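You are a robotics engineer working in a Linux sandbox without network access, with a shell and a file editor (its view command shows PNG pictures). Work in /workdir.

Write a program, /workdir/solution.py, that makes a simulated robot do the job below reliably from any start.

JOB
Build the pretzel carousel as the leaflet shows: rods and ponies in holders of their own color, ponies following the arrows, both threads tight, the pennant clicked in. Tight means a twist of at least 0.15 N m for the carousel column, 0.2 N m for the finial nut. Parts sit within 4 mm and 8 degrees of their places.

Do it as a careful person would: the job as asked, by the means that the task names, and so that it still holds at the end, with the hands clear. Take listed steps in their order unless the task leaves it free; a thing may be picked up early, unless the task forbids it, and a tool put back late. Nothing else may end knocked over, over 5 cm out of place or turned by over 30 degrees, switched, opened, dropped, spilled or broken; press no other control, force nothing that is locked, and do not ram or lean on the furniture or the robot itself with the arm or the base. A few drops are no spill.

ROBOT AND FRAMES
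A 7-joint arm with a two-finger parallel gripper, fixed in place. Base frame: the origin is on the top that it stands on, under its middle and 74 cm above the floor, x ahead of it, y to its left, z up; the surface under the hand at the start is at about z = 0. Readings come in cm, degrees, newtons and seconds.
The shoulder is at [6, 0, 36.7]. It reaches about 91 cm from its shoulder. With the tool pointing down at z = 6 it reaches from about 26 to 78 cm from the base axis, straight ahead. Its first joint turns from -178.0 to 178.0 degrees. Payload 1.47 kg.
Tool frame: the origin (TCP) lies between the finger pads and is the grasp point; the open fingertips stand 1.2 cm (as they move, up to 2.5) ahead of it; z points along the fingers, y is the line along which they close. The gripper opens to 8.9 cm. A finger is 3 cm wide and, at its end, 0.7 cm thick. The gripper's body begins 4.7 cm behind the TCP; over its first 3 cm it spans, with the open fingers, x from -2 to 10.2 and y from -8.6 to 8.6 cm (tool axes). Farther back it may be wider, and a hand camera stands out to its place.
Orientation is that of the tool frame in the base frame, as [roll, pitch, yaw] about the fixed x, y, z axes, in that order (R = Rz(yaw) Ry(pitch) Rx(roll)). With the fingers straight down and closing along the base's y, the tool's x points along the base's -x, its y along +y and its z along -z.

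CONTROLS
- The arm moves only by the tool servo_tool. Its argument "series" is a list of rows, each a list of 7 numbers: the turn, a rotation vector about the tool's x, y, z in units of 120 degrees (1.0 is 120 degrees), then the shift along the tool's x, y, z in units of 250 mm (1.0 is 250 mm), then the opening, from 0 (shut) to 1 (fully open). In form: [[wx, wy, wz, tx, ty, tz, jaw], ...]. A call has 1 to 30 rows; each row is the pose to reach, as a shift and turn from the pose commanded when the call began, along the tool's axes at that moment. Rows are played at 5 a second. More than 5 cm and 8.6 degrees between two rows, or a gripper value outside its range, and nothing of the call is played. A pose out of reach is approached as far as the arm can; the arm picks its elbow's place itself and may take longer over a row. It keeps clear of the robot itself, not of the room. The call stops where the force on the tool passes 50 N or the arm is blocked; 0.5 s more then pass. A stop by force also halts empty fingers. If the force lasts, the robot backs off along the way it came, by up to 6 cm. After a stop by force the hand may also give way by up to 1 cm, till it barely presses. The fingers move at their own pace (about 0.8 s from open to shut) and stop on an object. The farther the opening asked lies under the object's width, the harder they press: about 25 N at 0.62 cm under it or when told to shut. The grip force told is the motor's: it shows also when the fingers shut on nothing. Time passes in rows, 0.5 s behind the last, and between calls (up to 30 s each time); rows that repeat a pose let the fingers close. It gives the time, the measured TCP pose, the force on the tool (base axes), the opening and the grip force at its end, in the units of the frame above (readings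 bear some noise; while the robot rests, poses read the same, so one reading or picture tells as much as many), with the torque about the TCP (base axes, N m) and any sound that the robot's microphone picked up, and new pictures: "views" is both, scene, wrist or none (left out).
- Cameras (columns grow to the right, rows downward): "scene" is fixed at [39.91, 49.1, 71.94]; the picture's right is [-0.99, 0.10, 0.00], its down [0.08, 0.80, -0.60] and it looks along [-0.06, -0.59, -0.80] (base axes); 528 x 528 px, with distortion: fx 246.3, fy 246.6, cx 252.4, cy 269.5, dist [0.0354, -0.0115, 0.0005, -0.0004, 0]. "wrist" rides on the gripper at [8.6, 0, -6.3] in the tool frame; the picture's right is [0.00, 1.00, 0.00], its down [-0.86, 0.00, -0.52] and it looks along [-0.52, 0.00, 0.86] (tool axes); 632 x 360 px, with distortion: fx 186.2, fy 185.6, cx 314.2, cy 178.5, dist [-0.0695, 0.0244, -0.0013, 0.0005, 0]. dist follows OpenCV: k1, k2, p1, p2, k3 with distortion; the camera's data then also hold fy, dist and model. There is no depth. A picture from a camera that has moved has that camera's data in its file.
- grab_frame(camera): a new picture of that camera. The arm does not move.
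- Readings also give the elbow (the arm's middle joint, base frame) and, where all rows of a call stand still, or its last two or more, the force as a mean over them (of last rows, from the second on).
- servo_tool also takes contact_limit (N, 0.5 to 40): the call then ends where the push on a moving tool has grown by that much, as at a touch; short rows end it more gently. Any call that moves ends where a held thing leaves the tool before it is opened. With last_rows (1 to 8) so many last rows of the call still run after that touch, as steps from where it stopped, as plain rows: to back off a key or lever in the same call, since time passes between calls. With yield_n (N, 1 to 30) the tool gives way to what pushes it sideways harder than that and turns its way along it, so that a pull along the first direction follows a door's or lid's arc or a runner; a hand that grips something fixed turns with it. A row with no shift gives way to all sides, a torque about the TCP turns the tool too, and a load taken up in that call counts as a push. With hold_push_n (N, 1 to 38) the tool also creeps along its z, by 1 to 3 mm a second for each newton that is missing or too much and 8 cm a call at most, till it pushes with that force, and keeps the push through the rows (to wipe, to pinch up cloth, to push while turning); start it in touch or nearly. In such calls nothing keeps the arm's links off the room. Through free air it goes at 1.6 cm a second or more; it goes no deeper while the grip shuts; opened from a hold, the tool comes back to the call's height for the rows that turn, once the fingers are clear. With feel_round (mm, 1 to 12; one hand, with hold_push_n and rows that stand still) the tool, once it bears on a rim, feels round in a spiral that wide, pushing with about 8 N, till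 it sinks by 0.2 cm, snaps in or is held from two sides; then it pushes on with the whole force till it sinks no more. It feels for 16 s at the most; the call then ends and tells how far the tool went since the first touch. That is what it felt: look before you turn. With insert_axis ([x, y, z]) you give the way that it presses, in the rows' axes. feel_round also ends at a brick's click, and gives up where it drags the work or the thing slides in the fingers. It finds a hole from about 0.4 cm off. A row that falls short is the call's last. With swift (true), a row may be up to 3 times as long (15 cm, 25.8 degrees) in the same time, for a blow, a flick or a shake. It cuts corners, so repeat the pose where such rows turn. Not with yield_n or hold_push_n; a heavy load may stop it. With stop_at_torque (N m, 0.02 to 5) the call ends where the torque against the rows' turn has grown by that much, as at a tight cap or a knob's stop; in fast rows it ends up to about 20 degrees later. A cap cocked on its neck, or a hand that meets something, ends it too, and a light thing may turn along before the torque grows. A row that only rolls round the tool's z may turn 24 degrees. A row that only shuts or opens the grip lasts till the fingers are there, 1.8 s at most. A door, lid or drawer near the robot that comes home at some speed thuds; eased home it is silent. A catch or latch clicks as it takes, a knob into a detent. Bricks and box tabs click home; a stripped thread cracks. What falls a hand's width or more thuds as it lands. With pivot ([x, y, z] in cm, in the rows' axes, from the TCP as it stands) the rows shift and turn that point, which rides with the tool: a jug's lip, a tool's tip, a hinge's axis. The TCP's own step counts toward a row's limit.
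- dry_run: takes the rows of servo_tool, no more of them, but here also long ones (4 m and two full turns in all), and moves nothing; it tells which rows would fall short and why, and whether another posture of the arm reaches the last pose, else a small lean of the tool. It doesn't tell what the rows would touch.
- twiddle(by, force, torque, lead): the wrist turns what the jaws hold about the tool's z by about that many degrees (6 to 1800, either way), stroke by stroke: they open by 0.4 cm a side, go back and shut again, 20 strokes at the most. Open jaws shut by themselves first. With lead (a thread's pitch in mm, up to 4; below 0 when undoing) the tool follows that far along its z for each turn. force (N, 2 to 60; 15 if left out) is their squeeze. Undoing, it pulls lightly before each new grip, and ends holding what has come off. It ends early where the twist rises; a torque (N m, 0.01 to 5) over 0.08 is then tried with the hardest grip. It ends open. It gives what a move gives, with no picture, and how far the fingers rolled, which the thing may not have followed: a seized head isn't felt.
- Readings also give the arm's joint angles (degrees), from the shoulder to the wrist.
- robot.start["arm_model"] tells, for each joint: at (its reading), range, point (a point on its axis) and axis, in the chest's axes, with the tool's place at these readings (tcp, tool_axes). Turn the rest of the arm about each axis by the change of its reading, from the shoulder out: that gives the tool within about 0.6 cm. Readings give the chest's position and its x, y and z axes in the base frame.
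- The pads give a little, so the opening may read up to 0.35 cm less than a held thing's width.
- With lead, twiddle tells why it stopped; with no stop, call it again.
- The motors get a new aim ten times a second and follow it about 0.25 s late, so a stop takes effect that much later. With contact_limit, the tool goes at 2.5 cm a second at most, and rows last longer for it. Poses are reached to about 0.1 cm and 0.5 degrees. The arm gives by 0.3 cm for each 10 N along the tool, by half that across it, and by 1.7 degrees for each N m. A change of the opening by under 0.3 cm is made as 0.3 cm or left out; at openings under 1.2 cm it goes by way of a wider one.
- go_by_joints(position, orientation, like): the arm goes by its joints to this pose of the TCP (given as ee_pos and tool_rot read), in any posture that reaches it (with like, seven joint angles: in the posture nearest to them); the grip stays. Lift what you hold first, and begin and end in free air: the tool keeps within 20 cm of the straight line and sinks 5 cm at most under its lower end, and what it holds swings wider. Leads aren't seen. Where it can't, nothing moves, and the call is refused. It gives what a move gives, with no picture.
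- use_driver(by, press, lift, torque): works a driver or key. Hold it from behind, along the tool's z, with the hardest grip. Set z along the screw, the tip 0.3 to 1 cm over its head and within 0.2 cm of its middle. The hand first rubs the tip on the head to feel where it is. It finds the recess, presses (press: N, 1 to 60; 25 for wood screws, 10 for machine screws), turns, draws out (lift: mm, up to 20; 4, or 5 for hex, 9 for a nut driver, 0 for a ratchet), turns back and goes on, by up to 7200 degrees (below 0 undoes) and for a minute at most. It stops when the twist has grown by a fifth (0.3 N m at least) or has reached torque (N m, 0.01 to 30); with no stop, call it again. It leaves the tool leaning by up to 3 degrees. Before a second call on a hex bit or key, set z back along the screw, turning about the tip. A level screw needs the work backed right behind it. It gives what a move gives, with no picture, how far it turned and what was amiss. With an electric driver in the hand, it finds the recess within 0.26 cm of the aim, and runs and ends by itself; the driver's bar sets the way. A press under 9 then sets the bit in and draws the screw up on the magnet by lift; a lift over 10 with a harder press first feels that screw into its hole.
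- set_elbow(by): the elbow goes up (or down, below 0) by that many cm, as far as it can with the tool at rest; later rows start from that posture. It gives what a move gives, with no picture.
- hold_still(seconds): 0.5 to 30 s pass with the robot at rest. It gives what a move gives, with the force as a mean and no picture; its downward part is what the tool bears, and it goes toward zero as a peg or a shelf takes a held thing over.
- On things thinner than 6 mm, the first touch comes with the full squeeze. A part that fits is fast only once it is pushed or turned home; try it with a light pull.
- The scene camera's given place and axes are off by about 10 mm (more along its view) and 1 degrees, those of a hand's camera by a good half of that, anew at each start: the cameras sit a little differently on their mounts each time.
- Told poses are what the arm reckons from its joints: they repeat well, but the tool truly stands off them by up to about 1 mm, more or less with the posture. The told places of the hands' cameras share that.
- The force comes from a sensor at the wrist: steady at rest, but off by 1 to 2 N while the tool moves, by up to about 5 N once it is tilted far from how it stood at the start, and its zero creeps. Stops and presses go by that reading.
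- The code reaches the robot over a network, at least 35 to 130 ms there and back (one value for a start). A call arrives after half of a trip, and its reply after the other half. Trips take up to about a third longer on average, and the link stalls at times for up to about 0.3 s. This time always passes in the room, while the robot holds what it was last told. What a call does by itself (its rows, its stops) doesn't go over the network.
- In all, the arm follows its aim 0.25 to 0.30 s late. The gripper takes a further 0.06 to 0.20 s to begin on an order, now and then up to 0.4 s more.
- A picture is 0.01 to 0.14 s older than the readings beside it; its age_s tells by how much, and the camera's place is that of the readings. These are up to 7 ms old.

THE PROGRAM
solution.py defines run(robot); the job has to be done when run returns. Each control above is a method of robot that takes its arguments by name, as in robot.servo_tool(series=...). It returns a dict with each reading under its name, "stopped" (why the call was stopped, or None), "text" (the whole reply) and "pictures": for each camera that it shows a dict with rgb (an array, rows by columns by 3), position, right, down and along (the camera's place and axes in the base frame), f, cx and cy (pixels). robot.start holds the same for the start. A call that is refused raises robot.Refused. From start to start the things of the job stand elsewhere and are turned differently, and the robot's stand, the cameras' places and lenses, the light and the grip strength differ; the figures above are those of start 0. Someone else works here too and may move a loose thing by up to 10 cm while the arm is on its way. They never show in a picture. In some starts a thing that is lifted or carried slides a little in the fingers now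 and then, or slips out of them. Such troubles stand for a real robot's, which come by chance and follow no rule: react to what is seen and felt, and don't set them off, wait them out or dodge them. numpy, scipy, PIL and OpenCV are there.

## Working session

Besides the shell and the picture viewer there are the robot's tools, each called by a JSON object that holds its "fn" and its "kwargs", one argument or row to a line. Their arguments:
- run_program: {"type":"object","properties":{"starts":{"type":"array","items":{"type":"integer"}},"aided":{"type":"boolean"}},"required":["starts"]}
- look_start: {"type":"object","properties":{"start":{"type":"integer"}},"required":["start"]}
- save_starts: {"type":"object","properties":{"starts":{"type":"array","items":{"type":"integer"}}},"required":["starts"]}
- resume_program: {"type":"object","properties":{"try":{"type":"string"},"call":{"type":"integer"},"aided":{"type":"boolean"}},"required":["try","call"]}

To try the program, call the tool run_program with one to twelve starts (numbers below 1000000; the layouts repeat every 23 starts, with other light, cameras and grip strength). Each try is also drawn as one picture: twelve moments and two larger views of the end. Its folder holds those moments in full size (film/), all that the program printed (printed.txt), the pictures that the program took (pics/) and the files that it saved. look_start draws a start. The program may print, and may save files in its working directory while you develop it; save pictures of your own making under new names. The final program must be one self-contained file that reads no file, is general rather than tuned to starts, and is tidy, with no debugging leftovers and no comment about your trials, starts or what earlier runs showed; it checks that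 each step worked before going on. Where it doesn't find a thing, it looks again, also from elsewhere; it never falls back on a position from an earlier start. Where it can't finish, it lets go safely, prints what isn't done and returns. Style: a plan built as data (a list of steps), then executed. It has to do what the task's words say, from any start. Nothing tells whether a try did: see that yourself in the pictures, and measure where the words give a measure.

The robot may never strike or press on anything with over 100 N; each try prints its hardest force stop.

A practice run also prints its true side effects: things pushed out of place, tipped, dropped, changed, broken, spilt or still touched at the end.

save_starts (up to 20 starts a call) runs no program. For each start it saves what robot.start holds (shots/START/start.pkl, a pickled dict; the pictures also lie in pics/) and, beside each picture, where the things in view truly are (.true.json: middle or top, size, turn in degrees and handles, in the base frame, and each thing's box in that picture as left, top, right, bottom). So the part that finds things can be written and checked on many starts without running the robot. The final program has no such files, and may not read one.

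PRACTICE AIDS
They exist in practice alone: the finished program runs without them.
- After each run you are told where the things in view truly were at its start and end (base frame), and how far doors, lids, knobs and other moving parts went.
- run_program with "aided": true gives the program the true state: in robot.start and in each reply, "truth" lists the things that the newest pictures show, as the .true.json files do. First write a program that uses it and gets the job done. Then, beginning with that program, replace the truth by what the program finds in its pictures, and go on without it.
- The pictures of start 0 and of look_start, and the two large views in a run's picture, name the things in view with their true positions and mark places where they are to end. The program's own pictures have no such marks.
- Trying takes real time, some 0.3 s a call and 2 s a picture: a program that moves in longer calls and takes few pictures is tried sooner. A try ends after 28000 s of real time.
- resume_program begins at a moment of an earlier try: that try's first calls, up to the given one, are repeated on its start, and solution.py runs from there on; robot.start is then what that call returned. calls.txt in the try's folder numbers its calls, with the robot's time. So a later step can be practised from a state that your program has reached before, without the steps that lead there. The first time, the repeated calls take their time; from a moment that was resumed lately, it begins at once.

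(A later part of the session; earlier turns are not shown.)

View /workdir/v/a.png

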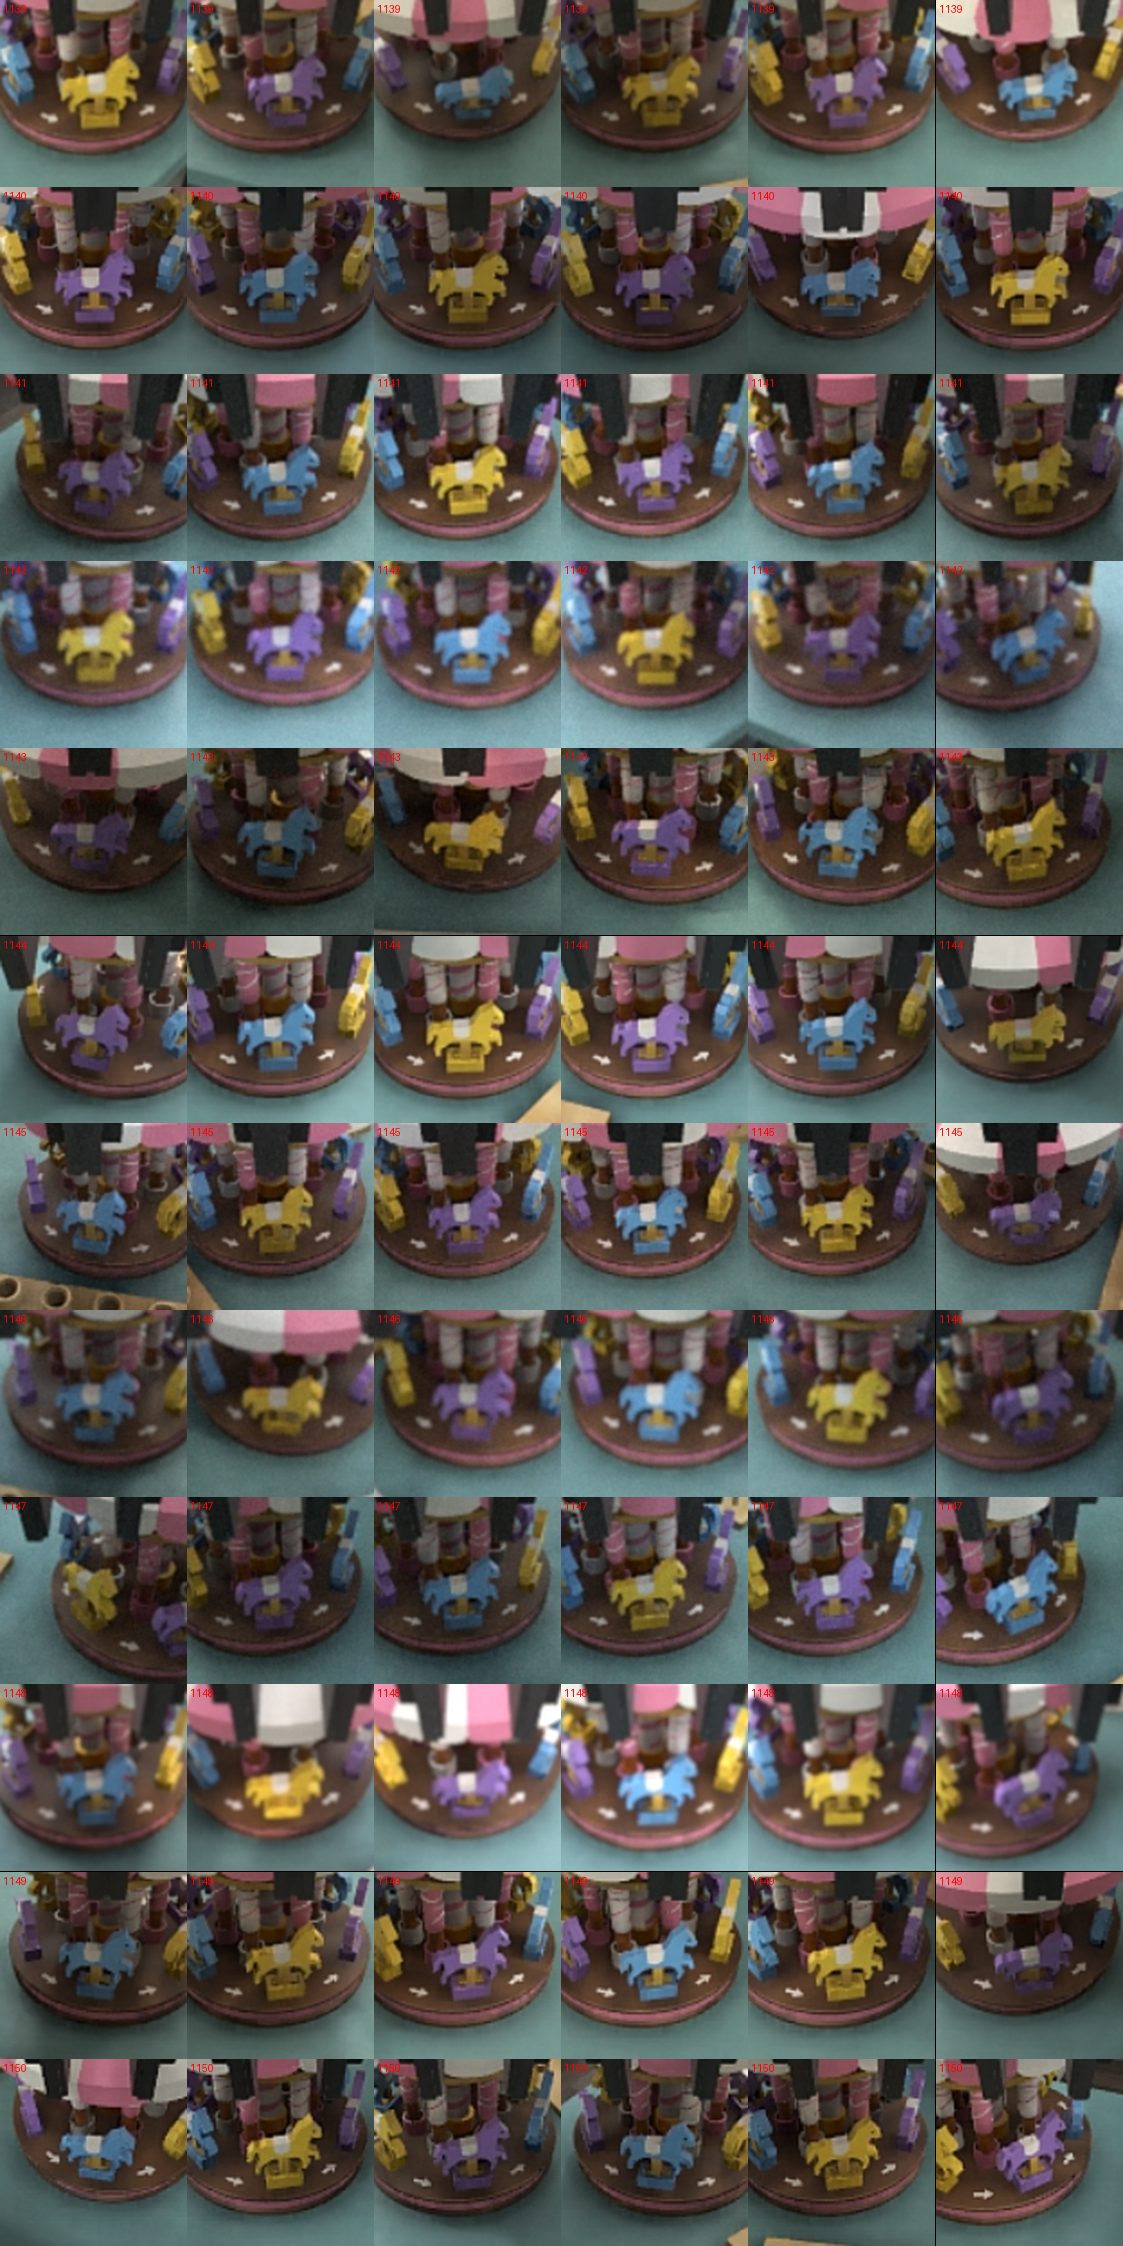

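{"fn": "run_program", "kwargs": {
  "starts": [1151,1152,1153,1154,1155,1156,1157,1158,1159,1160,1161]
}}

```text
start 1151: the program ran to its end; ended at 1346 s after 654 calls; force stops 0; side effects: none; picture: runs/082_start1151/film.png
truly, at the start (base frame, cm): carousel base middle [43.0, 6.9, 2.1], turned -141.0 degrees; rod guide middle [60.6, 15.7, 1.0], turned -141.0 degrees; pink pretzel rod middle [25.3, 1.3, 7.4], turned 40.0 degrees; white pretzel rod middle [32.6, -7.4, 7.4], turned 40.0 degrees; pink pretzel rod middle [27.7, -1.6, 7.4], turned 40.0 degrees; white pretzel rod middle [35.0, -10.4, 7.4], turned 40.0 degrees; pink pretzel rod middle [30.2, -4.5, 7.4], turned 40.0 degrees; white pretzel rod middle [37.4, -13.3, 7.4], turned 40.0 degrees; blue pony middle [26.7, -18.1, 4.0], turned -153.0 degrees; yellow pony middle [29.4, -23.5, 4.0], turned -153.0 degrees; purple pony middle [32.2, -28.8, 4.0], turned -153.0 degrees; blue pony middle [19.0, -22.0, 4.0], turned -153.0 degrees; yellow pony middle [21.8, -27.4, 4.0], turned -153.0 degrees; purple pony middle [24.5, -32.7, 4.0], turned -153.0 degrees; striped canopy middle [84.3, 20.9, 2.9], turned 115.0 degrees; carousel column middle [48.9, 32.4, 1.1], turned 15.0 degrees
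truly, at the end (base frame, cm): carousel base middle [42.9, 6.9, 2.1], turned -141.0 degrees; pink pretzel rod middle [41.4, 3.2, 8.8], turned -36.0 degrees; blue pony middle [37.1, 2.3, 5.6], turned -52.0 degrees; yellow pony middle [41.8, 14.3, 5.6], turned -171.0 degrees; purple pony middle [36.0, 9.6, 5.6], turned -112.0 degrees; yellow pony middle [44.0, -0.4, 5.6], turned 9.0 degrees; purple pony middle [49.8, 4.2, 5.6], turned 69.0 degrees; striped canopy middle [43.0, 7.0, 15.9], turned 160.0 degrees; finial nut middle [42.9, 6.9, 20.2], turned 153.0 degrees; pennant middle [42.7, 8.5, 22.7], turned 98.0 degrees; rod holder middle [30.0, -4.3, 1.5], turned -140.0 degrees; peg block middle [49.6, 23.1, 1.2], turned -118.0 degrees
done: make room round the base
done: screw on the column
done: seat the rod guide
done: seat the white rod
done: seat the white rod
done: seat the white rod
done: seat the pink rod
done: seat the pink rod
done: seat the pink rod
done: seat the purple pony
done: seat the purple pony
done: seat the yellow pony
done: seat the yellow pony
done: seat the blue pony
done: seat the blue pony
done: look over the base
done: seat the canopy
screw on the finial nut: the finial nut is not where it was
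done: screw on the finial nut
done: click in the pennant
done: look over the base

start 1152: the program ran to its end; ended at 1428 s after 662 calls; force stops 0; side effects: none; picture: runs/082_start1152/film.png
truly, at the start (base frame, cm): carousel base middle [25.0, 28.5, 2.1], turned 0.0 degrees; rod guide middle [6.9, 35.1, 1.0], turned 116.0 degrees; pink pretzel rod middle [41.4, 18.6, 7.4], turned -176.0 degrees; white pretzel rod middle [40.5, 30.0, 7.4], turned -176.0 degrees; pink pretzel rod middle [41.1, 22.4, 7.4], turned -176.0 degrees; white pretzel rod middle [40.2, 33.8, 7.4], turned -176.0 degrees; pink pretzel rod middle [40.8, 26.2, 7.4], turned -176.0 degrees; white pretzel rod middle [39.9, 37.6, 7.4], turned -176.0 degrees; blue pony middle [50.9, 27.3, 4.0], turned -9.0 degrees; yellow pony middle [51.8, 33.2, 4.0], turned -9.0 degrees; purple pony middle [52.7, 39.1, 4.0], turned -9.0 degrees; blue pony middle [59.4, 26.0, 4.0], turned -9.0 degrees; yellow pony middle [60.3, 31.9, 4.0], turned -9.0 degrees; purple pony middle [61.2, 37.9, 4.0], turned -9.0 degrees; striped canopy middle [-19.2, 39.5, 2.9], turned -39.0 degrees; carousel column middle [18.4, 40.5, 1.1], turned -2.0 degrees
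truly, at the end (base frame, cm): carousel base middle [57.5, 1.4, 2.1], turned -1.0 degrees; pink pretzel rod middle [54.1, 3.5, 8.8], turned 149.0 degrees; white pretzel rod middle [54.0, -0.5, 8.8], turned -121.0 degrees; pink pretzel rod middle [61.0, 3.3, 8.8], turned 163.0 degrees; white pretzel rod middle [57.6, 5.4, 8.8], turned 179.0 degrees; blue pony middle [50.1, 1.6, 5.6], turned -91.0 degrees; yellow pony middle [53.7, -4.9, 5.6], turned -32.0 degrees; yellow pony middle [61.4, 7.8, 5.6], turned 149.0 degrees; purple pony middle [54.0, 7.9, 5.6], turned -152.0 degrees; striped canopy middle [57.5, 1.4, 15.9], turned -38.0 degrees; carousel column middle [57.5, 1.4, 11.2], turned 162.0 degrees; finial nut middle [57.5, 1.4, 20.2], turned 132.0 degrees; pennant middle [56.4, 0.3, 22.7], turned -135.0 degrees; rod holder middle [40.8, 26.0, 1.5], turned 4.0 degrees; pony board middle [56.2, 32.5, 1.1], turned -8.0 degrees
done: make room round the base
done: screw on the column
done: seat the rod guide
done: seat the white rod
done: seat the pink rod
done: seat the white rod
done: seat the pink rod
done: seat the pink rod
done: seat the white rod
done: seat the blue pony
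done: seat the yellow pony
done: seat the blue pony
done: seat the purple pony
done: seat the yellow pony
done: seat the purple pony
done: look over the base
done: seat the canopy
done: screw on the finial nut
done: click in the pennant
done: look over the base

start 1153: the program ran to its end; ended at 1294 s after 596 calls; force stops 0; side effects: none; picture: runs/082_start1153/film.png
truly, at the start (base frame, cm): carousel base middle [18.7, -35.5, 2.1], turned 94.0 degrees; rod guide middle [17.3, -52.6, 1.0], turned 88.0 degrees; pink pretzel rod middle [34.5, -18.8, 7.4], turned -86.0 degrees; white pretzel rod middle [23.1, -19.6, 7.4], turned -86.0 degrees; pink pretzel rod middle [30.7, -19.1, 7.4], turned -86.0 degrees; white pretzel rod middle [19.4, -19.9, 7.4], turned -86.0 degrees; pink pretzel rod middle [26.9, -19.4, 7.4], turned -86.0 degrees; white pretzel rod middle [15.6, -20.2, 7.4], turned -86.0 degrees; blue pony middle [29.3, -1.7, 4.0], turned 100.0 degrees; yellow pony middle [23.4, -2.7, 4.0], turned 100.0 degrees; purple pony middle [17.5, -3.7, 4.0], turned 100.0 degrees; blue pony middle [27.9, 6.8, 4.0], turned 100.0 degrees; yellow pony middle [22.0, 5.8, 4.0], turned 100.0 degrees; purple pony middle [16.1, 4.8, 4.0], turned 100.0 degrees; striped canopy middle [29.1, -73.4, 2.9], turned -151.0 degrees; carousel column middle [33.7, -43.2, 1.1], turned -177.0 degrees
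truly, at the end (base frame, cm): carousel base middle [18.7, -35.5, 2.1], turned 94.0 degrees; pink pretzel rod middle [16.6, -32.2, 8.8], turned -116.0 degrees; pink pretzel rod middle [22.7, -35.3, 8.8], turned 4.0 degrees; white pretzel rod middle [20.6, -31.9, 8.8], turned -26.0 degrees; blue pony middle [18.3, -28.1, 5.6], turned -177.0 degrees; yellow pony middle [12.1, -32.2, 5.6], turned -117.0 degrees; purple pony middle [12.5, -39.6, 5.6], turned -57.0 degrees; blue pony middle [19.1, -42.9, 5.6], turned 3.0 degrees; yellow pony middle [25.3, -38.9, 5.6], turned 63.0 degrees; purple pony middle [24.9, -31.5, 5.6], turned 123.0 degrees; striped canopy middle [18.7, -35.5, 15.9], turned -158.0 degrees; carousel column middle [18.7, -35.5, 11.2], turned -9.0 degrees; finial nut middle [18.7, -35.5, 20.2], turned -109.0 degrees; pennant middle [18.6, -33.9, 22.7], turned 95.0 degrees; rod holder middle [27.1, -19.3, 1.5], turned 94.0 degrees; pony board middle [22.7, 1.7, 1.1], turned 100.0 degrees
done: make room round the base
done: screw on the column
done: seat the rod guide
done: seat the pink rod
done: seat the pink rod
done: seat the pink rod
done: seat the white rod
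done: seat the white rod
done: seat the white rod
done: seat the blue pony
done: seat the blue pony
done: seat the yellow pony
done: seat the yellow pony
done: seat the purple pony
done: seat the purple pony
done: look over the base
done: seat the canopy
done: screw on the finial nut
done: click in the pennant
done: look over the base

start 1154: the program ran to its end; ended at 1372 s after 627 calls; force stops 0; side effects: none; picture: runs/082_start1154/film.png
truly, at the start (base frame, cm): carousel base middle [35.2, -26.1, 2.1], turned 180.0 degrees; rod guide middle [56.5, -33.5, 1.0], turned -167.0 degrees; pink pretzel rod middle [18.9, -21.5, 7.4], turned 4.0 degrees; white pretzel rod middle [19.7, -32.9, 7.4], turned 4.0 degrees; pink pretzel rod middle [19.1, -25.3, 7.4], turned 4.0 degrees; white pretzel rod middle [20.0, -36.7, 7.4], turned 4.0 degrees; pink pretzel rod middle [19.4, -29.1, 7.4], turned 4.0 degrees; white pretzel rod middle [20.2, -40.5, 7.4], turned 4.0 degrees; blue pony middle [9.3, -20.2, 4.0], turned 178.0 degrees; yellow pony middle [9.1, -26.2, 4.0], turned 178.0 degrees; purple pony middle [8.9, -32.2, 4.0], turned 178.0 degrees; blue pony middle [0.7, -20.0, 4.0], turned 178.0 degrees; yellow pony middle [0.5, -26.0, 4.0], turned 178.0 degrees; purple pony middle [0.3, -32.0, 4.0], turned 178.0 degrees; striped canopy middle [79.6, -41.2, 2.9], turned -129.0 degrees; carousel column middle [74.1, -20.9, 1.1], turned -106.0 degrees
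truly, at the end (base frame, cm): carousel base middle [35.2, -26.1, 2.1], turned 180.0 degrees; rod guide middle [35.2, -26.1, 11.4], turned 179.0 degrees; pink pretzel rod middle [35.2, -22.1, 8.8], turned 89.0 degrees; white pretzel rod middle [26.6, -31.0, 3.1], turned -77.0 degrees; pink pretzel rod middle [38.7, -28.1, 8.8], turned 45.0 degrees; white pretzel rod middle [38.7, -24.1, 8.8], turned 68.0 degrees; pink pretzel rod middle [31.7, -28.0, 8.8], turned -60.0 degrees; white pretzel rod middle [35.2, -30.1, 8.8], turned 0.0 degrees; blue pony middle [9.3, -20.2, 4.0], turned 178.0 degrees; yellow pony middle [9.1, -26.2, 4.0], turned 178.0 degrees; purple pony middle [8.9, -32.2, 4.0], turned 178.0 degrees; blue pony middle [0.7, -20.0, 4.0], turned 178.0 degrees; yellow pony middle [0.5, -26.0, 4.0], turned 178.0 degrees; purple pony middle [0.3, -32.0, 4.0], turned 178.0 degrees; striped canopy middle [79.6, -41.2, 2.9], turned -129.0 degrees; carousel column middle [35.2, -26.1, 11.2], turned -7.0 degrees
done: make room round the base
done: screw on the column
done: seat the rod guide
done: seat the white rod
done: seat the white rod
seat the white rod: the arm was stopped on its way: the held thing left the tool; the commanded pose is now the measured one
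seat the white rod: the fingers don't get round the white rod
seat the white rod: the white rod is not where it was
done: seat the pink rod
done: seat the pink rod
done: seat the pink rod
seat the white rod: the white rod is not where it was
seat the white rod: the white rod is not where it was
seat the white rod: the white rod is not where it was
seat the white rod: the white rod is not where it was
seat the white rod: the white rod is not where it was
seat the white rod: the white rod is not where it was
seat the white rod: the white rod is not where it was
seat the white rod: the white rod is not where it was
seat the white rod: the white rod is not where it was
seat the white rod: the white rod is not where it was
not done: seat the white rod
not done: seat the purple pony
not done: seat the purple pony
not done: seat the yellow pony
not done: seat the yellow pony
not done: seat the blue pony
not done: seat the blue pony
not done: look over the base
not done: seat the canopy
not done: screw on the finial nut
not done: click in the pennant
not done: look over the base

start 1155: the program ran to its end; ended at 1484 s after 753 calls; force stops 0; side effects: none; picture: runs/082_start1155/film.png
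truly, at the start (base frame, cm): carousel base middle [31.0, 34.9, 2.1], turned -82.0 degrees; rod guide middle [31.9, 55.8, 1.0], turned -103.0 degrees; pink pretzel rod middle [21.3, 16.5, 7.4], turned 95.0 degrees; white pretzel rod middle [32.7, 17.5, 7.4], turned 95.0 degrees; pink pretzel rod middle [25.1, 16.8, 7.4], turned 95.0 degrees; white pretzel rod middle [36.5, 17.8, 7.4], turned 95.0 degrees; pink pretzel rod middle [28.9, 17.2, 7.4], turned 95.0 degrees; white pretzel rod middle [40.3, 18.1, 7.4], turned 95.0 degrees; blue pony middle [25.3, 4.6, 4.0], turned -101.0 degrees; yellow pony middle [31.2, 3.5, 4.0], turned -101.0 degrees; purple pony middle [37.1, 2.3, 4.0], turned -101.0 degrees; blue pony middle [23.7, -3.8, 4.0], turned -101.0 degrees; yellow pony middle [29.6, -5.0, 4.0], turned -101.0 degrees; purple pony middle [35.4, -6.1, 4.0], turned -101.0 degrees; striped canopy middle [35.6, 76.8, 2.9], turned -144.0 degrees; carousel column middle [13.1, 37.9, 1.1], turned 40.0 degrees
truly, at the end (base frame, cm): carousel base middle [31.0, 34.9, 2.1], turned -82.0 degrees; white pretzel rod middle [29.5, 31.2, 8.8], turned -7.0 degrees; pink pretzel rod middle [27.1, 34.3, 8.8], turned -142.0 degrees; blue pony middle [30.0, 42.2, 5.6], turned -173.0 degrees; yellow pony middle [24.1, 37.7, 5.6], turned -112.0 degrees; purple pony middle [25.2, 30.4, 5.6], turned -53.0 degrees; blue pony middle [32.1, 27.6, 5.6], turned 8.0 degrees; striped canopy middle [31.0, 34.8, 15.9], turned -135.0 degrees; finial nut middle [31.0, 34.9, 20.2], turned -103.0 degrees; pennant middle [29.5, 35.6, 22.7], turned 155.0 degrees; rod holder middle [28.8, 17.2, 1.5], turned -85.0 degrees; peg block middle [20.0, 51.5, 1.2], turned -90.0 degrees; leaflet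 middle [54.7, 30.6, 13.3], turned -88.0 degrees; pony board middle [30.4, -0.9, 1.1], turned -101.0 degrees
done: make room round the base
done: screw on the column
done: seat the rod guide
done: seat the white rod
done: seat the white rod
done: seat the white rod
done: seat the pink rod
done: seat the pink rod
done: seat the pink rod
done: seat the purple pony
done: seat the purple pony
done: seat the yellow pony
done: seat the yellow pony
done: seat the blue pony
done: seat the blue pony
done: look over the base
done: seat the canopy
done: screw on the finial nut
done: click in the pennant
done: look over the base

start 1156: the program ran to its end; ended at 1081 s after 446 calls; force stops 0; side effects: none; picture: runs/082_start1156/film.png
truly, at the start (base frame, cm): carousel base middle [26.4, -17.1, 2.1], turned 179.0 degrees; rod guide middle [32.5, 6.6, 1.0], turned -67.0 degrees; pink pretzel rod middle [23.5, -34.7, 7.4], turned 90.0 degrees; white pretzel rod middle [34.9, -34.6, 7.4], turned 90.0 degrees; pink pretzel rod middle [27.3, -34.7, 7.4], turned 90.0 degrees; white pretzel rod middle [38.7, -34.6, 7.4], turned 90.0 degrees; pink pretzel rod middle [31.1, -34.6, 7.4], turned 90.0 degrees; white pretzel rod middle [42.5, -34.6, 7.4], turned 90.0 degrees; blue pony middle [26.3, -42.8, 4.0], turned -97.0 degrees; yellow pony middle [32.2, -43.5, 4.0], turned -97.0 degrees; purple pony middle [38.2, -44.3, 4.0], turned -97.0 degrees; blue pony middle [25.2, -51.3, 4.0], turned -97.0 degrees; yellow pony middle [31.1, -52.1, 4.0], turned -97.0 degrees; purple pony middle [37.1, -52.8, 4.0], turned -97.0 degrees; striped canopy middle [38.9, 27.8, 2.9], turned 102.0 degrees; carousel column middle [8.4, -22.1, 1.1], turned 97.0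 degrees
truly, at the end (base frame, cm): carousel base middle [4.0, -48.0, 2.1], turned 179.0 degrees; rod guide middle [4.0, -48.0, 11.4], turned 117.0 degrees; pink pretzel rod middle [4.1, -43.9, 8.8], turned 89.0 degrees; white pretzel rod middle [10.9, -74.1, 0.8], turned -90.0 degrees; pink pretzel rod middle [7.4, -50.0, 8.8], turned 59.0 degrees; white pretzel rod middle [3.9, -51.9, 8.8], turned 74.0 degrees; pink pretzel rod middle [0.4, -49.8, 8.8], turned -122.0 degrees; white pretzel rod middle [7.5, -46.0, 8.8], turned 89.0 degrees; blue pony middle [26.3, -42.8, 4.0], turned -97.0 degrees; yellow pony middle [32.2, -43.5, 4.0], turned -97.0 degrees; purple pony middle [38.2, -44.3, 4.0], turned -97.0 degrees; purple pony middle [37.1, -52.8, 4.0], turned -97.0 degrees; striped canopy middle [38.9, 27.8, 2.9], turned 102.0 degrees; carousel column middle [4.0, -48.0, 11.2], turned 91.0 degrees; finial nut middle [24.8, 20.2, 1.4], turned 14.0 degrees; pony board middle [31.7, -47.8, 1.1], turned -97.0 degrees
done: make room round the base
done: screw on the column
seat the rod guide: the rod guide is not where it was
done: seat the rod guide
seat the white rod: the arm was stopped on its way: the held thing left the tool; the commanded pose is now the measured one
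seat the white rod: no grip serves for the white rod
done: seat the pink rod
done: seat the white rod
done: seat the pink rod
done: seat the white rod
done: seat the pink rod
seat the white rod: no grip serves for the white rod
seat the white rod: no grip serves for the white rod
seat the white rod: no grip serves for the white rod
seat the white rod: no grip serves for the white rod
seat the white rod: no grip serves for the white rod
seat the white rod: no grip serves for the white rod
seat the white rod: no grip serves for the white rod
seat the white rod: no grip serves for the white rod
seat the white rod: no grip serves for the white rod
seat the white rod: no grip serves for the white rod
not done: seat the white rod
not done: seat the blue pony
not done: seat the yellow pony
not done: seat the purple pony
not done: seat the blue pony
not done: seat the yellow pony
not done: seat the purple pony
not done: look over the base
not done: seat the canopy
not done: screw on the finial nut
not done: click in the pennant
not done: look over the base

start 1157: the program ran to its end; ended at 1335 s after 617 calls; force stops 0; side effects: none; picture: runs/082_start1157/film.png
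truly, at the start (base frame, cm): carousel base middle [16.8, -34.4, 2.1], turned 7.0 degrees; rod guide middle [42.3, -56.3, 1.0], turned -80.0 degrees; pink pretzel rod middle [28.9, -18.4, 7.4], turned -92.0 degrees; white pretzel rod middle [17.5, -18.0, 7.4], turned -92.0 degrees; pink pretzel rod middle [25.1, -18.2, 7.4], turned -92.0 degrees; white pretzel rod middle [13.7, -17.9, 7.4], turned -92.0 degrees; pink pretzel rod middle [21.3, -18.1, 7.4], turned -92.0 degrees; white pretzel rod middle [9.9, -17.8, 7.4], turned -92.0 degrees; blue pony middle [30.9, -5.8, 4.0], turned 63.0 degrees; yellow pony middle [25.6, -3.1, 4.0], turned 63.0 degrees; purple pony middle [20.2, -0.4, 4.0], turned 63.0 degrees; blue pony middle [34.8, 1.9, 4.0], turned 63.0 degrees; yellow pony middle [29.4, 4.6, 4.0], turned 63.0 degrees; purple pony middle [24.1, 7.3, 4.0], turned 63.0 degrees; striped canopy middle [2.6, -74.1, 2.9], turned 168.0 degrees; carousel column middle [41.6, -33.3, 1.1], turned -7.0 degrees
truly, at the end (base frame, cm): carousel base middle [16.8, -34.4, 2.1], turned 7.0 degrees; pink pretzel rod middle [13.1, -32.8, 8.8], turned -143.0 degrees; white pretzel rod middle [20.4, -35.9, 8.8], turned -23.0 degrees; pink pretzel rod middle [20.0, -31.9, 8.8], turned -68.0 degrees; white pretzel rod middle [16.3, -30.4, 8.8], turned -38.0 degrees; blue pony middle [24.1, -33.5, 5.6], turned 96.0 degrees; yellow pony middle [19.7, -27.6, 5.6], turned 156.0 degrees; purple pony middle [21.1, -40.3, 5.6], turned 36.0 degrees; yellow pony middle [13.8, -41.2, 5.6], turned -23.0 degrees; purple pony middle [12.3, -28.5, 5.6], turned -143.0 degrees; striped canopy middle [16.7, -34.4, 15.9], turned -172.0 degrees; carousel column middle [16.8, -34.4, 11.2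], turned -162.0 degrees; finial nut middle [16.8, -34.4, 20.2], turned -72.0 degrees; pennant middle [15.8, -33.1, 22.7], turned 128.0 degrees; rod holder middle [21.4, -18.1, 1.5], turned 88.0 degrees; pony board middle [27.6, 1.0, 1.1], turned 63.0 degrees
done: make room round the base
done: screw on the column
done: seat the rod guide
done: seat the pink rod
done: seat the pink rod
done: seat the pink rod
done: seat the white rod
done: seat the white rod
done: seat the white rod
done: seat the blue pony
done: seat the blue pony
done: seat the yellow pony
done: seat the yellow pony
done: seat the purple pony
done: seat the purple pony
done: look over the base
done: seat the canopy
done: screw on the finial nut
done: click in the pennant
done: look over the base

start 1158: the program ran to its end; ended at 1515 s after 767 calls; force stops 0; side effects: none; picture: runs/082_start1158/film.png
truly, at the start (base frame, cm): carousel base middle [40.6, 23.7, 2.1], turned 2.0 degrees; rod guide middle [20.6, 27.4, 1.0], turned -7.0 degrees; pink pretzel rod middle [58.8, 12.0, 7.4], turned -178.0 degrees; white pretzel rod middle [58.3, 23.4, 7.4], turned -178.0 degrees; pink pretzel rod middle [58.6, 15.8, 7.4], turned -178.0 degrees; white pretzel rod middle [58.2, 27.2, 7.4], turned -178.0 degrees; pink pretzel rod middle [58.5, 19.6, 7.4], turned -178.0 degrees; white pretzel rod middle [58.1, 31.0, 7.4], turned -178.0 degrees; blue pony middle [69.5, 20.4, 4.0], turned 12.0 degrees; yellow pony middle [68.3, 26.3, 4.0], turned 12.0 degrees; purple pony middle [67.1, 32.1, 4.0], turned 12.0 degrees; blue pony middle [77.9, 22.1, 4.0], turned 12.0 degrees; yellow pony middle [76.7, 28.0, 4.0], turned 12.0 degrees; purple pony middle [75.5, 33.9, 4.0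], turned 12.0 degrees; striped canopy middle [-3.0, 30.9, 2.9], turned 59.0 degrees; carousel column middle [35.8, 4.2, 1.1], turned -31.0 degrees
truly, at the end (base frame, cm): carousel base middle [40.6, 23.7, 2.1], turned 2.0 degrees; pink pretzel rod middle [37.2, 26.0, 8.8], turned -178.0 degrees; yellow pony middle [44.1, 30.2, 5.6], turned 152.0 degrees; purple pony middle [36.7, 30.0, 5.6], turned -149.0 degrees; blue pony middle [33.2, 23.5, 5.6], turned -89.0 degrees; yellow pony middle [37.1, 17.2, 5.6], turned -28.0 degrees; striped canopy middle [40.6, 23.6, 15.9], turned 36.0 degrees; finial nut middle [40.6, 23.7, 20.2], turned 152.0 degrees; pennant middle [42.2, 23.8, 22.7], turned 3.0 degrees; peg block middle [23.5, 15.0, 1.2], turned 0.0 degrees; leaflet middle [40.4, 51.4, 13.3], turned -1.0 degrees
done: make room round the base
done: screw on the column
done: seat the rod guide
done: seat the pink rod
done: seat the pink rod
done: seat the pink rod
done: seat the white rod
done: seat the white rod
done: seat the white rod
done: seat the blue pony
done: seat the yellow pony
done: seat the purple pony
done: seat the blue pony
seat the yellow pony: the yellow pony doesn't go in
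done: seat the yellow pony
done: seat the purple pony
done: look over the base
done: seat the canopy
done: screw on the finial nut
done: click in the pennant
done: look over the base

start 1159: the program ran to its end; ended at 1399 s after 683 calls; force stops 0; side effects: none; picture: runs/082_start1159/film.png
truly, at the start (base frame, cm): carousel base middle [34.1, -28.9, 2.1], turned -172.0 degrees; rod guide middle [53.3, -36.8, 1.0], turned 161.0 degrees; pink pretzel rod middle [17.8, -19.0, 7.4], turned 5.0 degrees; white pretzel rod middle [18.7, -30.4, 7.4], turned 5.0 degrees; pink pretzel rod middle [18.1, -22.8, 7.4], turned 5.0 degrees; white pretzel rod middle [19.0, -34.2, 7.4], turned 5.0 degrees; pink pretzel rod middle [18.4, -26.6, 7.4], turned 5.0 degrees; white pretzel rod middle [19.3, -38.0, 7.4], turned 5.0 degrees; blue pony middle [9.6, -37.4, 4.0], turned -179.0 degrees; yellow pony middle [9.7, -43.4, 4.0], turned -179.0 degrees; purple pony middle [9.8, -49.4, 4.0], turned -179.0 degrees; blue pony middle [1.0, -37.6, 4.0], turned -179.0 degrees; yellow pony middle [1.1, -43.6, 4.0], turned -179.0 degrees; purple pony middle [1.2, -49.6, 4.0], turned -179.0 degrees; striped canopy middle [74.8, -31.8, 2.9], turned 129.0 degrees; carousel column middle [33.4, -16.8, 1.1], turned -23.0 degrees
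truly, at the end (base frame, cm): carousel base middle [34.1, -28.9, 2.1], turned -172.0 degrees; pink pretzel rod middle [31.0, -31.3, 8.8], turned -51.0 degrees; blue pony middle [26.8, -29.9, 5.6], turned -82.0 degrees; yellow pony middle [31.4, -35.8, 5.6], turned -22.0 degrees; purple pony middle [29.6, -23.0, 5.6], turned -142.0 degrees; yellow pony middle [37.0, -22.0, 5.6], turned 158.0 degrees; purple pony middle [38.7, -34.7, 5.6], turned 38.0 degrees; striped canopy middle [34.2, -28.9, 15.9], turned 119.0 degrees; finial nut middle [34.1, -28.9, 20.2], turned 166.0 degrees; pennant middle [35.8, -28.7, 22.7], turned 7.0 degrees; rod holder middle [18.4, -26.5, 1.5], turned -175.0 degrees; peg block middle [51.5, -20.0, 1.2], turned -180.0 degrees
done: make room round the base
done: screw on the column
done: seat the rod guide
done: seat the white rod
done: seat the white rod
done: seat the white rod
done: seat the pink rod
done: seat the pink rod
done: seat the pink rod
done: seat the yellow pony
done: seat the yellow pony
done: seat the purple pony
done: seat the purple pony
done: seat the blue pony
done: seat the blue pony
done: look over the base
seat the canopy: the canopy is not where it was
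done: seat the canopy
done: screw on the finial nut
done: click in the pennant
done: look over the base

start 1160: the program ran to its end; ended at 1538 s after 728 calls; force stops 0; side effects: none; picture: runs/082_start1160/film.png
truly, at the start (base frame, cm): carousel base middle [40.6, 25.6, 2.1], turned 102.0 degrees; rod guide middle [20.7, 25.9, 1.0], turned 85.0 degrees; pink pretzel rod middle [57.7, 11.5, 7.4], turned -175.0 degrees; white pretzel rod middle [56.7, 22.9, 7.4], turned -175.0 degrees; pink pretzel rod middle [57.3, 15.3, 7.4], turned -175.0 degrees; white pretzel rod middle [56.4, 26.6, 7.4], turned -175.0 degrees; pink pretzel rod middle [57.0, 19.1, 7.4], turned -175.0 degrees; white pretzel rod middle [56.0, 30.4, 7.4], turned -175.0 degrees; blue pony middle [69.7, 17.2, 4.0], turned 14.0 degrees; yellow pony middle [68.2, 23.1, 4.0], turned 14.0 degrees; purple pony middle [66.7, 28.9, 4.0], turned 14.0 degrees; blue pony middle [78.1, 19.4, 4.0], turned 14.0 degrees; yellow pony middle [76.6, 25.2, 4.0], turned 14.0 degrees; purple pony middle [75.1, 31.0, 4.0], turned 14.0 degrees; striped canopy middle [1.9, 35.7, 2.9], turned -87.0 degrees; carousel column middle [32.5, 8.3, 1.1], turned 84.0 degrees
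truly, at the end (base frame, cm): carousel base middle [40.6, 25.6, 2.1], turned 102.0 degrees; blue pony middle [39.1, 32.8, 5.6], turned -170.0 degrees; yellow pony middle [33.6, 28.0, 5.6], turned -109.0 degrees; purple pony middle [35.1, 20.7, 5.6], turned -49.0 degrees; striped canopy middle [40.6, 25.5, 15.9], turned -62.0 degrees; finial nut middle [40.6, 25.6, 20.2], turned -87.0 degrees; pennant middle [41.8, 26.7, 22.7], turned 43.0 degrees; peg block middle [23.5, 15.0, 1.2], turned 0.0 degrees; leaflet middle [47.5, 50.6, 13.3], turned 2.0 degrees
done: make room round the base
done: screw on the column
done: seat the rod guide
done: seat the pink rod
done: seat the pink rod
done: seat the pink rod
done: seat the white rod
done: seat the white rod
done: seat the white rod
done: seat the blue pony
done: seat the yellow pony
done: seat the purple pony
done: seat the blue pony
done: seat the yellow pony
done: seat the purple pony
done: look over the base
seat the canopy: the canopy is not where it was
done: seat the canopy
done: screw on the finial nut
done: click in the pennant
done: look over the base

start 1161: the program ran to its end; ended at 1659 s after 835 calls; force stops 0; side effects: none; picture: runs/082_start1161/film.png
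truly, at the start (base frame, cm): carousel base middle [40.7, -6.8, 2.1], turned 36.0 degrees; rod guide middle [55.1, 6.8, 1.0], turned -149.0 degrees; pink pretzel rod middle [21.1, -9.7, 7.4], turned 40.0 degrees; white pretzel rod middle [28.4, -18.5, 7.4], turned 40.0 degrees; pink pretzel rod middle [23.5, -12.6, 7.4], turned 40.0 degrees; white pretzel rod middle [30.8, -21.4, 7.4], turned 40.0 degrees; pink pretzel rod middle [26.0, -15.6, 7.4], turned 40.0 degrees; white pretzel rod middle [33.3, -24.3, 7.4], turned 40.0 degrees; blue pony middle [5.4, -20.0, 4.0], turned -100.0 degrees; yellow pony middle [11.3, -21.0, 4.0], turned -100.0 degrees; purple pony middle [17.2, -22.0, 4.0], turned -100.0 degrees; blue pony middle [4.0, -28.4, 4.0], turned -100.0 degrees; yellow pony middle [9.9, -29.5, 4.0], turned -100.0 degrees; purple pony middle [15.8, -30.5, 4.0], turned -100.0 degrees; striped canopy middle [73.1, 22.0, 2.9], turned 5.0 degrees; carousel column middle [50.5, 28.3, 1.1], turned -100.0 degrees
truly, at the end (base frame, cm): carousel base middle [42.3, -4.6, 2.1], turned 37.0 degrees; pink pretzel rod middle [44.6, -7.8, 8.8], turned 22.0 degrees; white pretzel rod middle [40.7, -8.3, 8.8], turned -23.0 degrees; pink pretzel rod middle [38.3, -5.0, 8.8], turned -24.0 degrees; yellow pony middle [43.1, -12.0, 5.6], turned 6.0 degrees; purple pony middle [49.1, -7.6, 5.6], turned 67.0 degrees; blue pony middle [36.3, -9.0, 5.6], turned -54.0 degrees; purple pony middle [35.5, -1.7, 5.6], turned -114.0 degrees; striped canopy middle [42.3, -4.6, 15.9], turned 29.0 degrees; carousel column middle [42.3, -4.6, 11.2], turned 25.0 degrees; finial nut middle [42.3, -4.6, 20.2], turned 147.0 degrees; pennant middle [42.2, -3.0, 22.7], turned 95.0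 degrees; rod holder middle [25.9, -15.4, 1.5], turned -140.0 degrees; peg block middle [43.5, 15.2, 1.2], turned -135.0 degrees; leaflet middle [58.3, -21.0, 13.3], turned -134.0 degrees
done: make room round the base
done: screw on the column
done: seat the rod guide
done: seat the white rod
done: seat the white rod
done: seat the white rod
done: seat the pink rod
done: seat the pink rod
done: seat the pink rod
done: seat the purple pony
done: seat the yellow pony
done: seat the blue pony
done: seat the purple pony
done: seat the yellow pony
done: seat the blue pony
done: look over the base
seat the canopy: the canopy is not where it was
done: seat the canopy
screw on the finial nut: the finial nut is not where it was
screw on the finial nut: the finial nut is not where it was
screw on the finial nut: the finial nut is not where it was
done: screw on the finial nut
done: click in the pennant
done: look over the base
```

```bash
cd /workdir; ls runs/082_start1154/film runs/082_start1154/pics | head -24; ls runs/082_start1154/pics | wc -l; cat t_seq.py; python3 - <<'E'
from PIL import Image
import glob
M=Image.new('RGB',(1400,700))
for i,s in enumerate((1154,1156)):
    im=Image.open('runs/082_start%d/film.png'%s); print(im.size)
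E
sed -n 60,185p src/m_plan.py; sed -n 215,262p src/m_plan.py
```

```text
runs/082_start1154/film:
00_0s.png
01_45s.png
02_82s.png
03_124s.png
04_232s.png
05_323s.png
06_447s.png
07_572s.png
08_787s.png
09_1089s.png
10_1209s.png
11_1372s.png

runs/082_start1154/pics:
000_scene.json
000_scene.png
000_wrist.json
000_wrist.png
005_wrist.json
005_wrist.png
008_wrist.json
008_wrist.png
011_wrist.json
386
# wrist pictures of a try between two calls -> v/a.png
import glob,json,sys
from PIL import Image,ImageDraw
d,a,b=sys.argv[1],int(sys.argv[2]),int(sys.argv[3])
zmax=float(sys.argv[4]) if len(sys.argv)>4 else 99
calls=[l.split() for l in open(d+'/calls.txt') if l[0].isdigit()]
g=[c for c in calls if c[3]=='grab_frame']
fs=sorted(glob.glob(d+'/pics/*_wrist.png'),key=lambda f:int(f.split('/')[-1].split('_')[0]))
off=len(fs)-len(g)
sel=[(c,fs[i+off]) for i,c in enumerate(g) if a<=int(c[0])<=b and json.load(open(fs[i+off][:-4]+'.json'))['position'][2]<zmax][:42]
W,H=280,200
M=Image.new('RGB',(6*W,(len(sel)+5)//6*H))
for k,(c,f) in enumerate(sel):
    im=Image.open(f).convert('RGB').crop((316-126,120,316+126,300)).resize((W,H),Image.LANCZOS)
    ImageDraw.Draw(im).text((3,3),c[0],fill=(255,0,0)); M.paste(im,(k%6*W,k//6*H))
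M.save('v/a.png'); print(len(sel))
(1280, 1000)
(1280, 1000)
        fingers = moved_balls(tool, np.r_[finger_balls(grip.opening), finger_balls(grip.width)])
        palm = np.r_[palm_balls(grip.opening), palm_balls(grip.width)]
        finger_gap, palm_gap = self.blocks.gap(fingers), self.blocks.gap(moved_balls(tool, palm))
        if self.spins:
            palm_gap = min(self.blocks.gap(moved_balls(tool @ flat(0, 0, turn), palm)) for turn in range(0, 360, 20)) - 0.6
        palm_gap = min(palm_gap, own.gap(moved_balls(tool, palm)) + 0.2)
        if finger_gap < 0.1 - grip.brush or palm_gap < 0.4 * self.motion.caution:
            return np.inf
        return 30 * max(0, 0.1 - finger_gap) + 2 * max(0, 1 - finger_gap / 0.6) + 2 * max(0, 1 - palm_gap / 1.5)

    def way_out(self, grip, T, q):
        """The path and its last posture, if it is free both for the open hand and for the loaded one.
        On a path that runs sideways, the open fingers have to keep well off the thing itself."""
        tool = T @ grip.pose
        load = moved_balls(inv(grip.pose), self.thing.shape.balls)
        empty, shut, loaded = hand_balls(grip.opening), hand_balls(grip.width), hand_balls(grip.width, load)
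        own = self.thing.shape.blocks.moved(T)
        around = self.blocks + own
        up = T[:3, 2] if self.lift >= OUT_OF_GUIDE else UP
        rise = [shifted(tool, h * up) for h in np.linspace(0, self.lift, math.ceil(self.lift / 1.2) + 1)]
        outward = (tool[:3, 3] - self.motion.kin.shoulder) * (1, 1, 0)
        handier = outward / norm(outward) * np.sign(45 - norm(outward))

        def free(posture, riders, margin):
            return (self.motion.spare(posture, padded(empty, margin), around) > 0
                    and self.motion.spare(posture, padded(riders, margin), self.blocks) > 0)

        slants = [(climb * UP + aside * handier, 0.4) for climb, aside in ((0.8, 0.6), (0.6, 0.8))]
        for direction, leeway in [(UP, 0), (-tool[:3, 2], 0)] + slants:
            poses = rise + [shifted(rise[-1], s * direction) for s in np.arange(1.2, 20, 1.2)]
            passed, brush = [], grip.brush
            for k, (pose, posture) in enumerate(zip(poses, self.motion.along(q, poses))):
                grazes = k >= len(rise) and own.gap(moved_balls(pose, finger_balls(grip.opening))) < leeway - grip.brush
                if grazes or not free(posture, loaded if k >= len(rise) else shut, 0.05 - brush):
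                    break
                passed.append((pose, posture))
                if brush and free(posture, loaded, 0.3):
                    brush = 0
                if lowest(pose, loaded) > CRUISE and k >= len(rise) and free(posture, loaded, TRAVEL_MARGIN):
                    break
            if len(passed) < len(rise):
                return None
            for pose, posture in passed[:len(rise) - 1:-1]:
                if free(posture, loaded, TRAVEL_MARGIN):
                    return [tool, rise[-1], pose], posture
        return None

    def best(self):
        """For each grip, its cheapest way so far."""
        return self.index[np.arange(len(self.index)), self.cost[self.index].argmin(axis=1)]

    def joints(self, ways):
        return np.array([self.postures[k][0][1] if self.postures[k] else np.zeros(7) for k in ways])

    def stance(self, i, k):
        return Stance(*self.paths[k], self.turns[list(self.index[i]).index(k)])


def cheapest(grips, seat, *places):
    """The cheapest grip that serves at all the places, or None. A long swing between them counts against it."""
    while grips:
        ways = [place.best() for place in places]
        total = np.array([grip.cost for grip in grips]) + sum(place.cost[k] for place, k in zip(places, ways))
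        swings = np.diff([place.joints(k) for place, k in zip(places, ways)], axis=0)
        i = int(np.argmin(total + np.linalg.norm(swings, axis=2).sum(axis=0) / 90))
        if not np.isfinite(total[i]):
            break
        if all(place.work_out(k[i]) for place, k in zip(places, ways)):
            return Move(total[i], grips[i], seat, [place.stance(i, k[i]) for place, k in zip(places, ways)])
    return None


def suited(grips, seat):
    """The grips that serve at a seat: where the thing is to be spun, only those along its axis."""
    return [grip for grip in grips if grip.pose[2, 2] < -0.998 or not seat.spins]


class Planner:
    """Chooses how to take a thing to its seat, if need be by way of another place."""

    def __init__(self, motion, scene):
        self.motion, self.scene, self.failed = motion, scene, []

    def mistrust(self, tool):
        """Extra cost for a tool pose like one that has led to trouble."""
        return 2 * sum(norm((tool - other)[:3, 3]) < 2 and turn_between(tool, other) < 12 for other in self.failed) ** 2

    def hold(self, thing, grips, seat=None, near=None):
        """How to hold a thing at a seat, or where it is."""
        return cheapest(grips, seat, Stances(self, thing, grips, seat, near))

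    def at_seat(self, thing, seat, near=None):
        return self.hold(thing, suited(thing.shape.rests["upright"].grips, seat), seat, near)

    def sweep(self, thing, tool, q, opening):
        """The tool's poses as it turns clockwise about a thing's axis, as far as there is room for that."""
        axis, blocks, hand = frame(thing.T[:3, 3]), self.scene.obstacles([thing]), palm_balls(opening)
        poses = [axis @ flat(0, 0, -angle) @ inv(axis) @ tool for angle in range(0, 37, 3)]
        postures, _ = self.motion.kin.refine([q] * len(poses), np.array(poses), range(7))
        room = np.array([self.motion.spare(posture, hand, blocks) for posture in postures])
        return poses[1:np.cumprod(room > min(0.6, room[0] - 0.3)).sum()]

    def hold_to_turn(self, thing, grips, near):
        """How to hold a thing where it is, with as much room as can be had for turning it."""
        def cost(move):
            (tool, _, _), posture, _ = move.stances[0]
            return move.cost - len(self.sweep(thing, tool, posture, move.grip.opening))

        return min(filter(None, (self.hold(thing, [grip], near=near) for grip in grips)), key=cost, default=None)

    def transfer(self, thing, seat, known, near=None):
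        """How to take a thing straight to a seat. 'known' keeps the stances at both places for later calls."""
        grips, places = suited(thing.grips(), seat), []
        for place, T, joints in ((None, thing.T, near), (seat, seat_pose(seat, seat.turns[0]), None)):
            key = (thing.rest, len(grips), place is None, T.tobytes())
            known[key] = known.get(key) or Stances(self, thing, grips, place, joints)
            places.append(known[key])
        return cheapest(grips, seat, *places)

    def stopovers(self, thing, rest):
        """Seats where a thing can be put down for a new grip; each way round counts as one where that matters."""
        shoulder, berths = self.motion.kin.shoulder, [seat for seat in thing.berths if seat.rest == rest]
        free = sorted(self.scene.vacant(berths, thing), key=lambda seat: awkwardness(seat_pose(seat), shoulder))
        if len(thing.shape.turns) == 1:
            free = [seat._replace(turns=(turn,)) for seat in free for turn in seat.turns if turn % 45 == 0]
        return free if berths else list(itertools.islice(self.scene.spots(thing, shoulder, rest), 4))

    def drag(self, thing, near):
        """How to put the shut fingertips on a thing that lies on the table; the move's seat is the best place to draw it to."""
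        table, balls = self.scene.table, moved_balls(thing.T, thing.shape.balls)
        around, P = table.room + bulk(self.scene.others([thing])), apply(thing.T, thing.shape.spots[0][1])
        x, y, _ = P[np.argmax(around.nearest(P) - 0.5 * ((P - thing.middle()) ** 2).sum(axis=1))]
        grips = [grip._replace(pose=inv(thing.T) @ grip.pose) for grip in touches((x, y, balls[:, 2:].sum(axis=1).max() + 0.2))]
        move = None if thing.seat or thing.T[2, 2] > 0.9 else self.hold(thing, grips, near=near)
        if not move:
            return None
        (tool, _, clear), posture, _ = move.stances[0]
        posture, places = [posture, *self.motion.along(posture, beeline(clear, tool, 1.2))][-1], []
        for way in ROUND:
            shifts = [polar(length, way) for length in range(1, LONGEST_DRAG)]
            for shift, q in zip(shifts, self.motion.along(posture, [shifted(tool, shift) for shift in shifts])):
                T = shifted(thing.T, shift)
                gap = around.gap(moved_balls(T, thing.shape.balls))
                if min(gap, self.motion.spare(q, hand_balls(0), around)) < 0:
                    break
                places.append((min(gap, table.inset(T[None, :3, 3])[0] / 2) - awkwardness(T, self.motion.kin.shoulder) / 8, T))
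        return move._replace(seat=Seat(None, max(places, key=first)[1])) if places else None

    def opening_move(self, thing, seat, near):
        """How to begin with a thing. Where a loose one lies askew, hemmed in or at a bad distance, rougher means
        take the place of those that don't serve or have failed twice."""
        means, doubted = [lambda: self.next_move(thing, seat, near)], []
        handy = self.scene.room_round(thing) > 5 and awkwardness(thing.T, self.motion.kin.shoulder) < 18
        if not (thing.host or (thing.grips() and (len(thing.shape.rests) == 1 or handy))):
            means += [lambda: self.snatch(thing, near), lambda: self.drag(thing, near)]
        for move in filter(None, (plan() for plan in means)):
            if self.mistrust(move.stances[0].path[0]) < EASY:
                return move
            doubted.append(move)
        return min(doubted, key=first, default=None)

    def put_down(self, thing, grip, seat, near, misses):
        """How to bring a thing that is in the hand to the seat, or else to a holder or the table. After every two
        misses one more of these is passed over; for a pony also the stalls, which are as tight as the slots."""
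        choices = [[seat] if seat and suited([grip], seat) else [], self.stopovers(thing, "upright")]
        choices += [self.stopovers(thing, rest) for rest in thing.shape.rests if rest != "upright"]
        places = itertools.chain(*choices[misses // 2 * (1 + (thing.shape is PONY)):])
        return next(filter(None, (self.hold(thing, [grip], place, near) for place in places)), None)

    def lay_downs(self, thing, riders, near):
        """Tool poses and postures that hold a thing over the bare table as nearly at rest as they can, the best first."""
        name = list(thing.shape.rests)[-1]
        ups = np.array([rest.pose[2, :3] for key, rest in thing.shape.rests.items() if key != "upright"] or [UP])
        spots = itertools.islice(self.scene.spots(thing, self.motion.kin.shoulder, name), 0, 5, 2)
```

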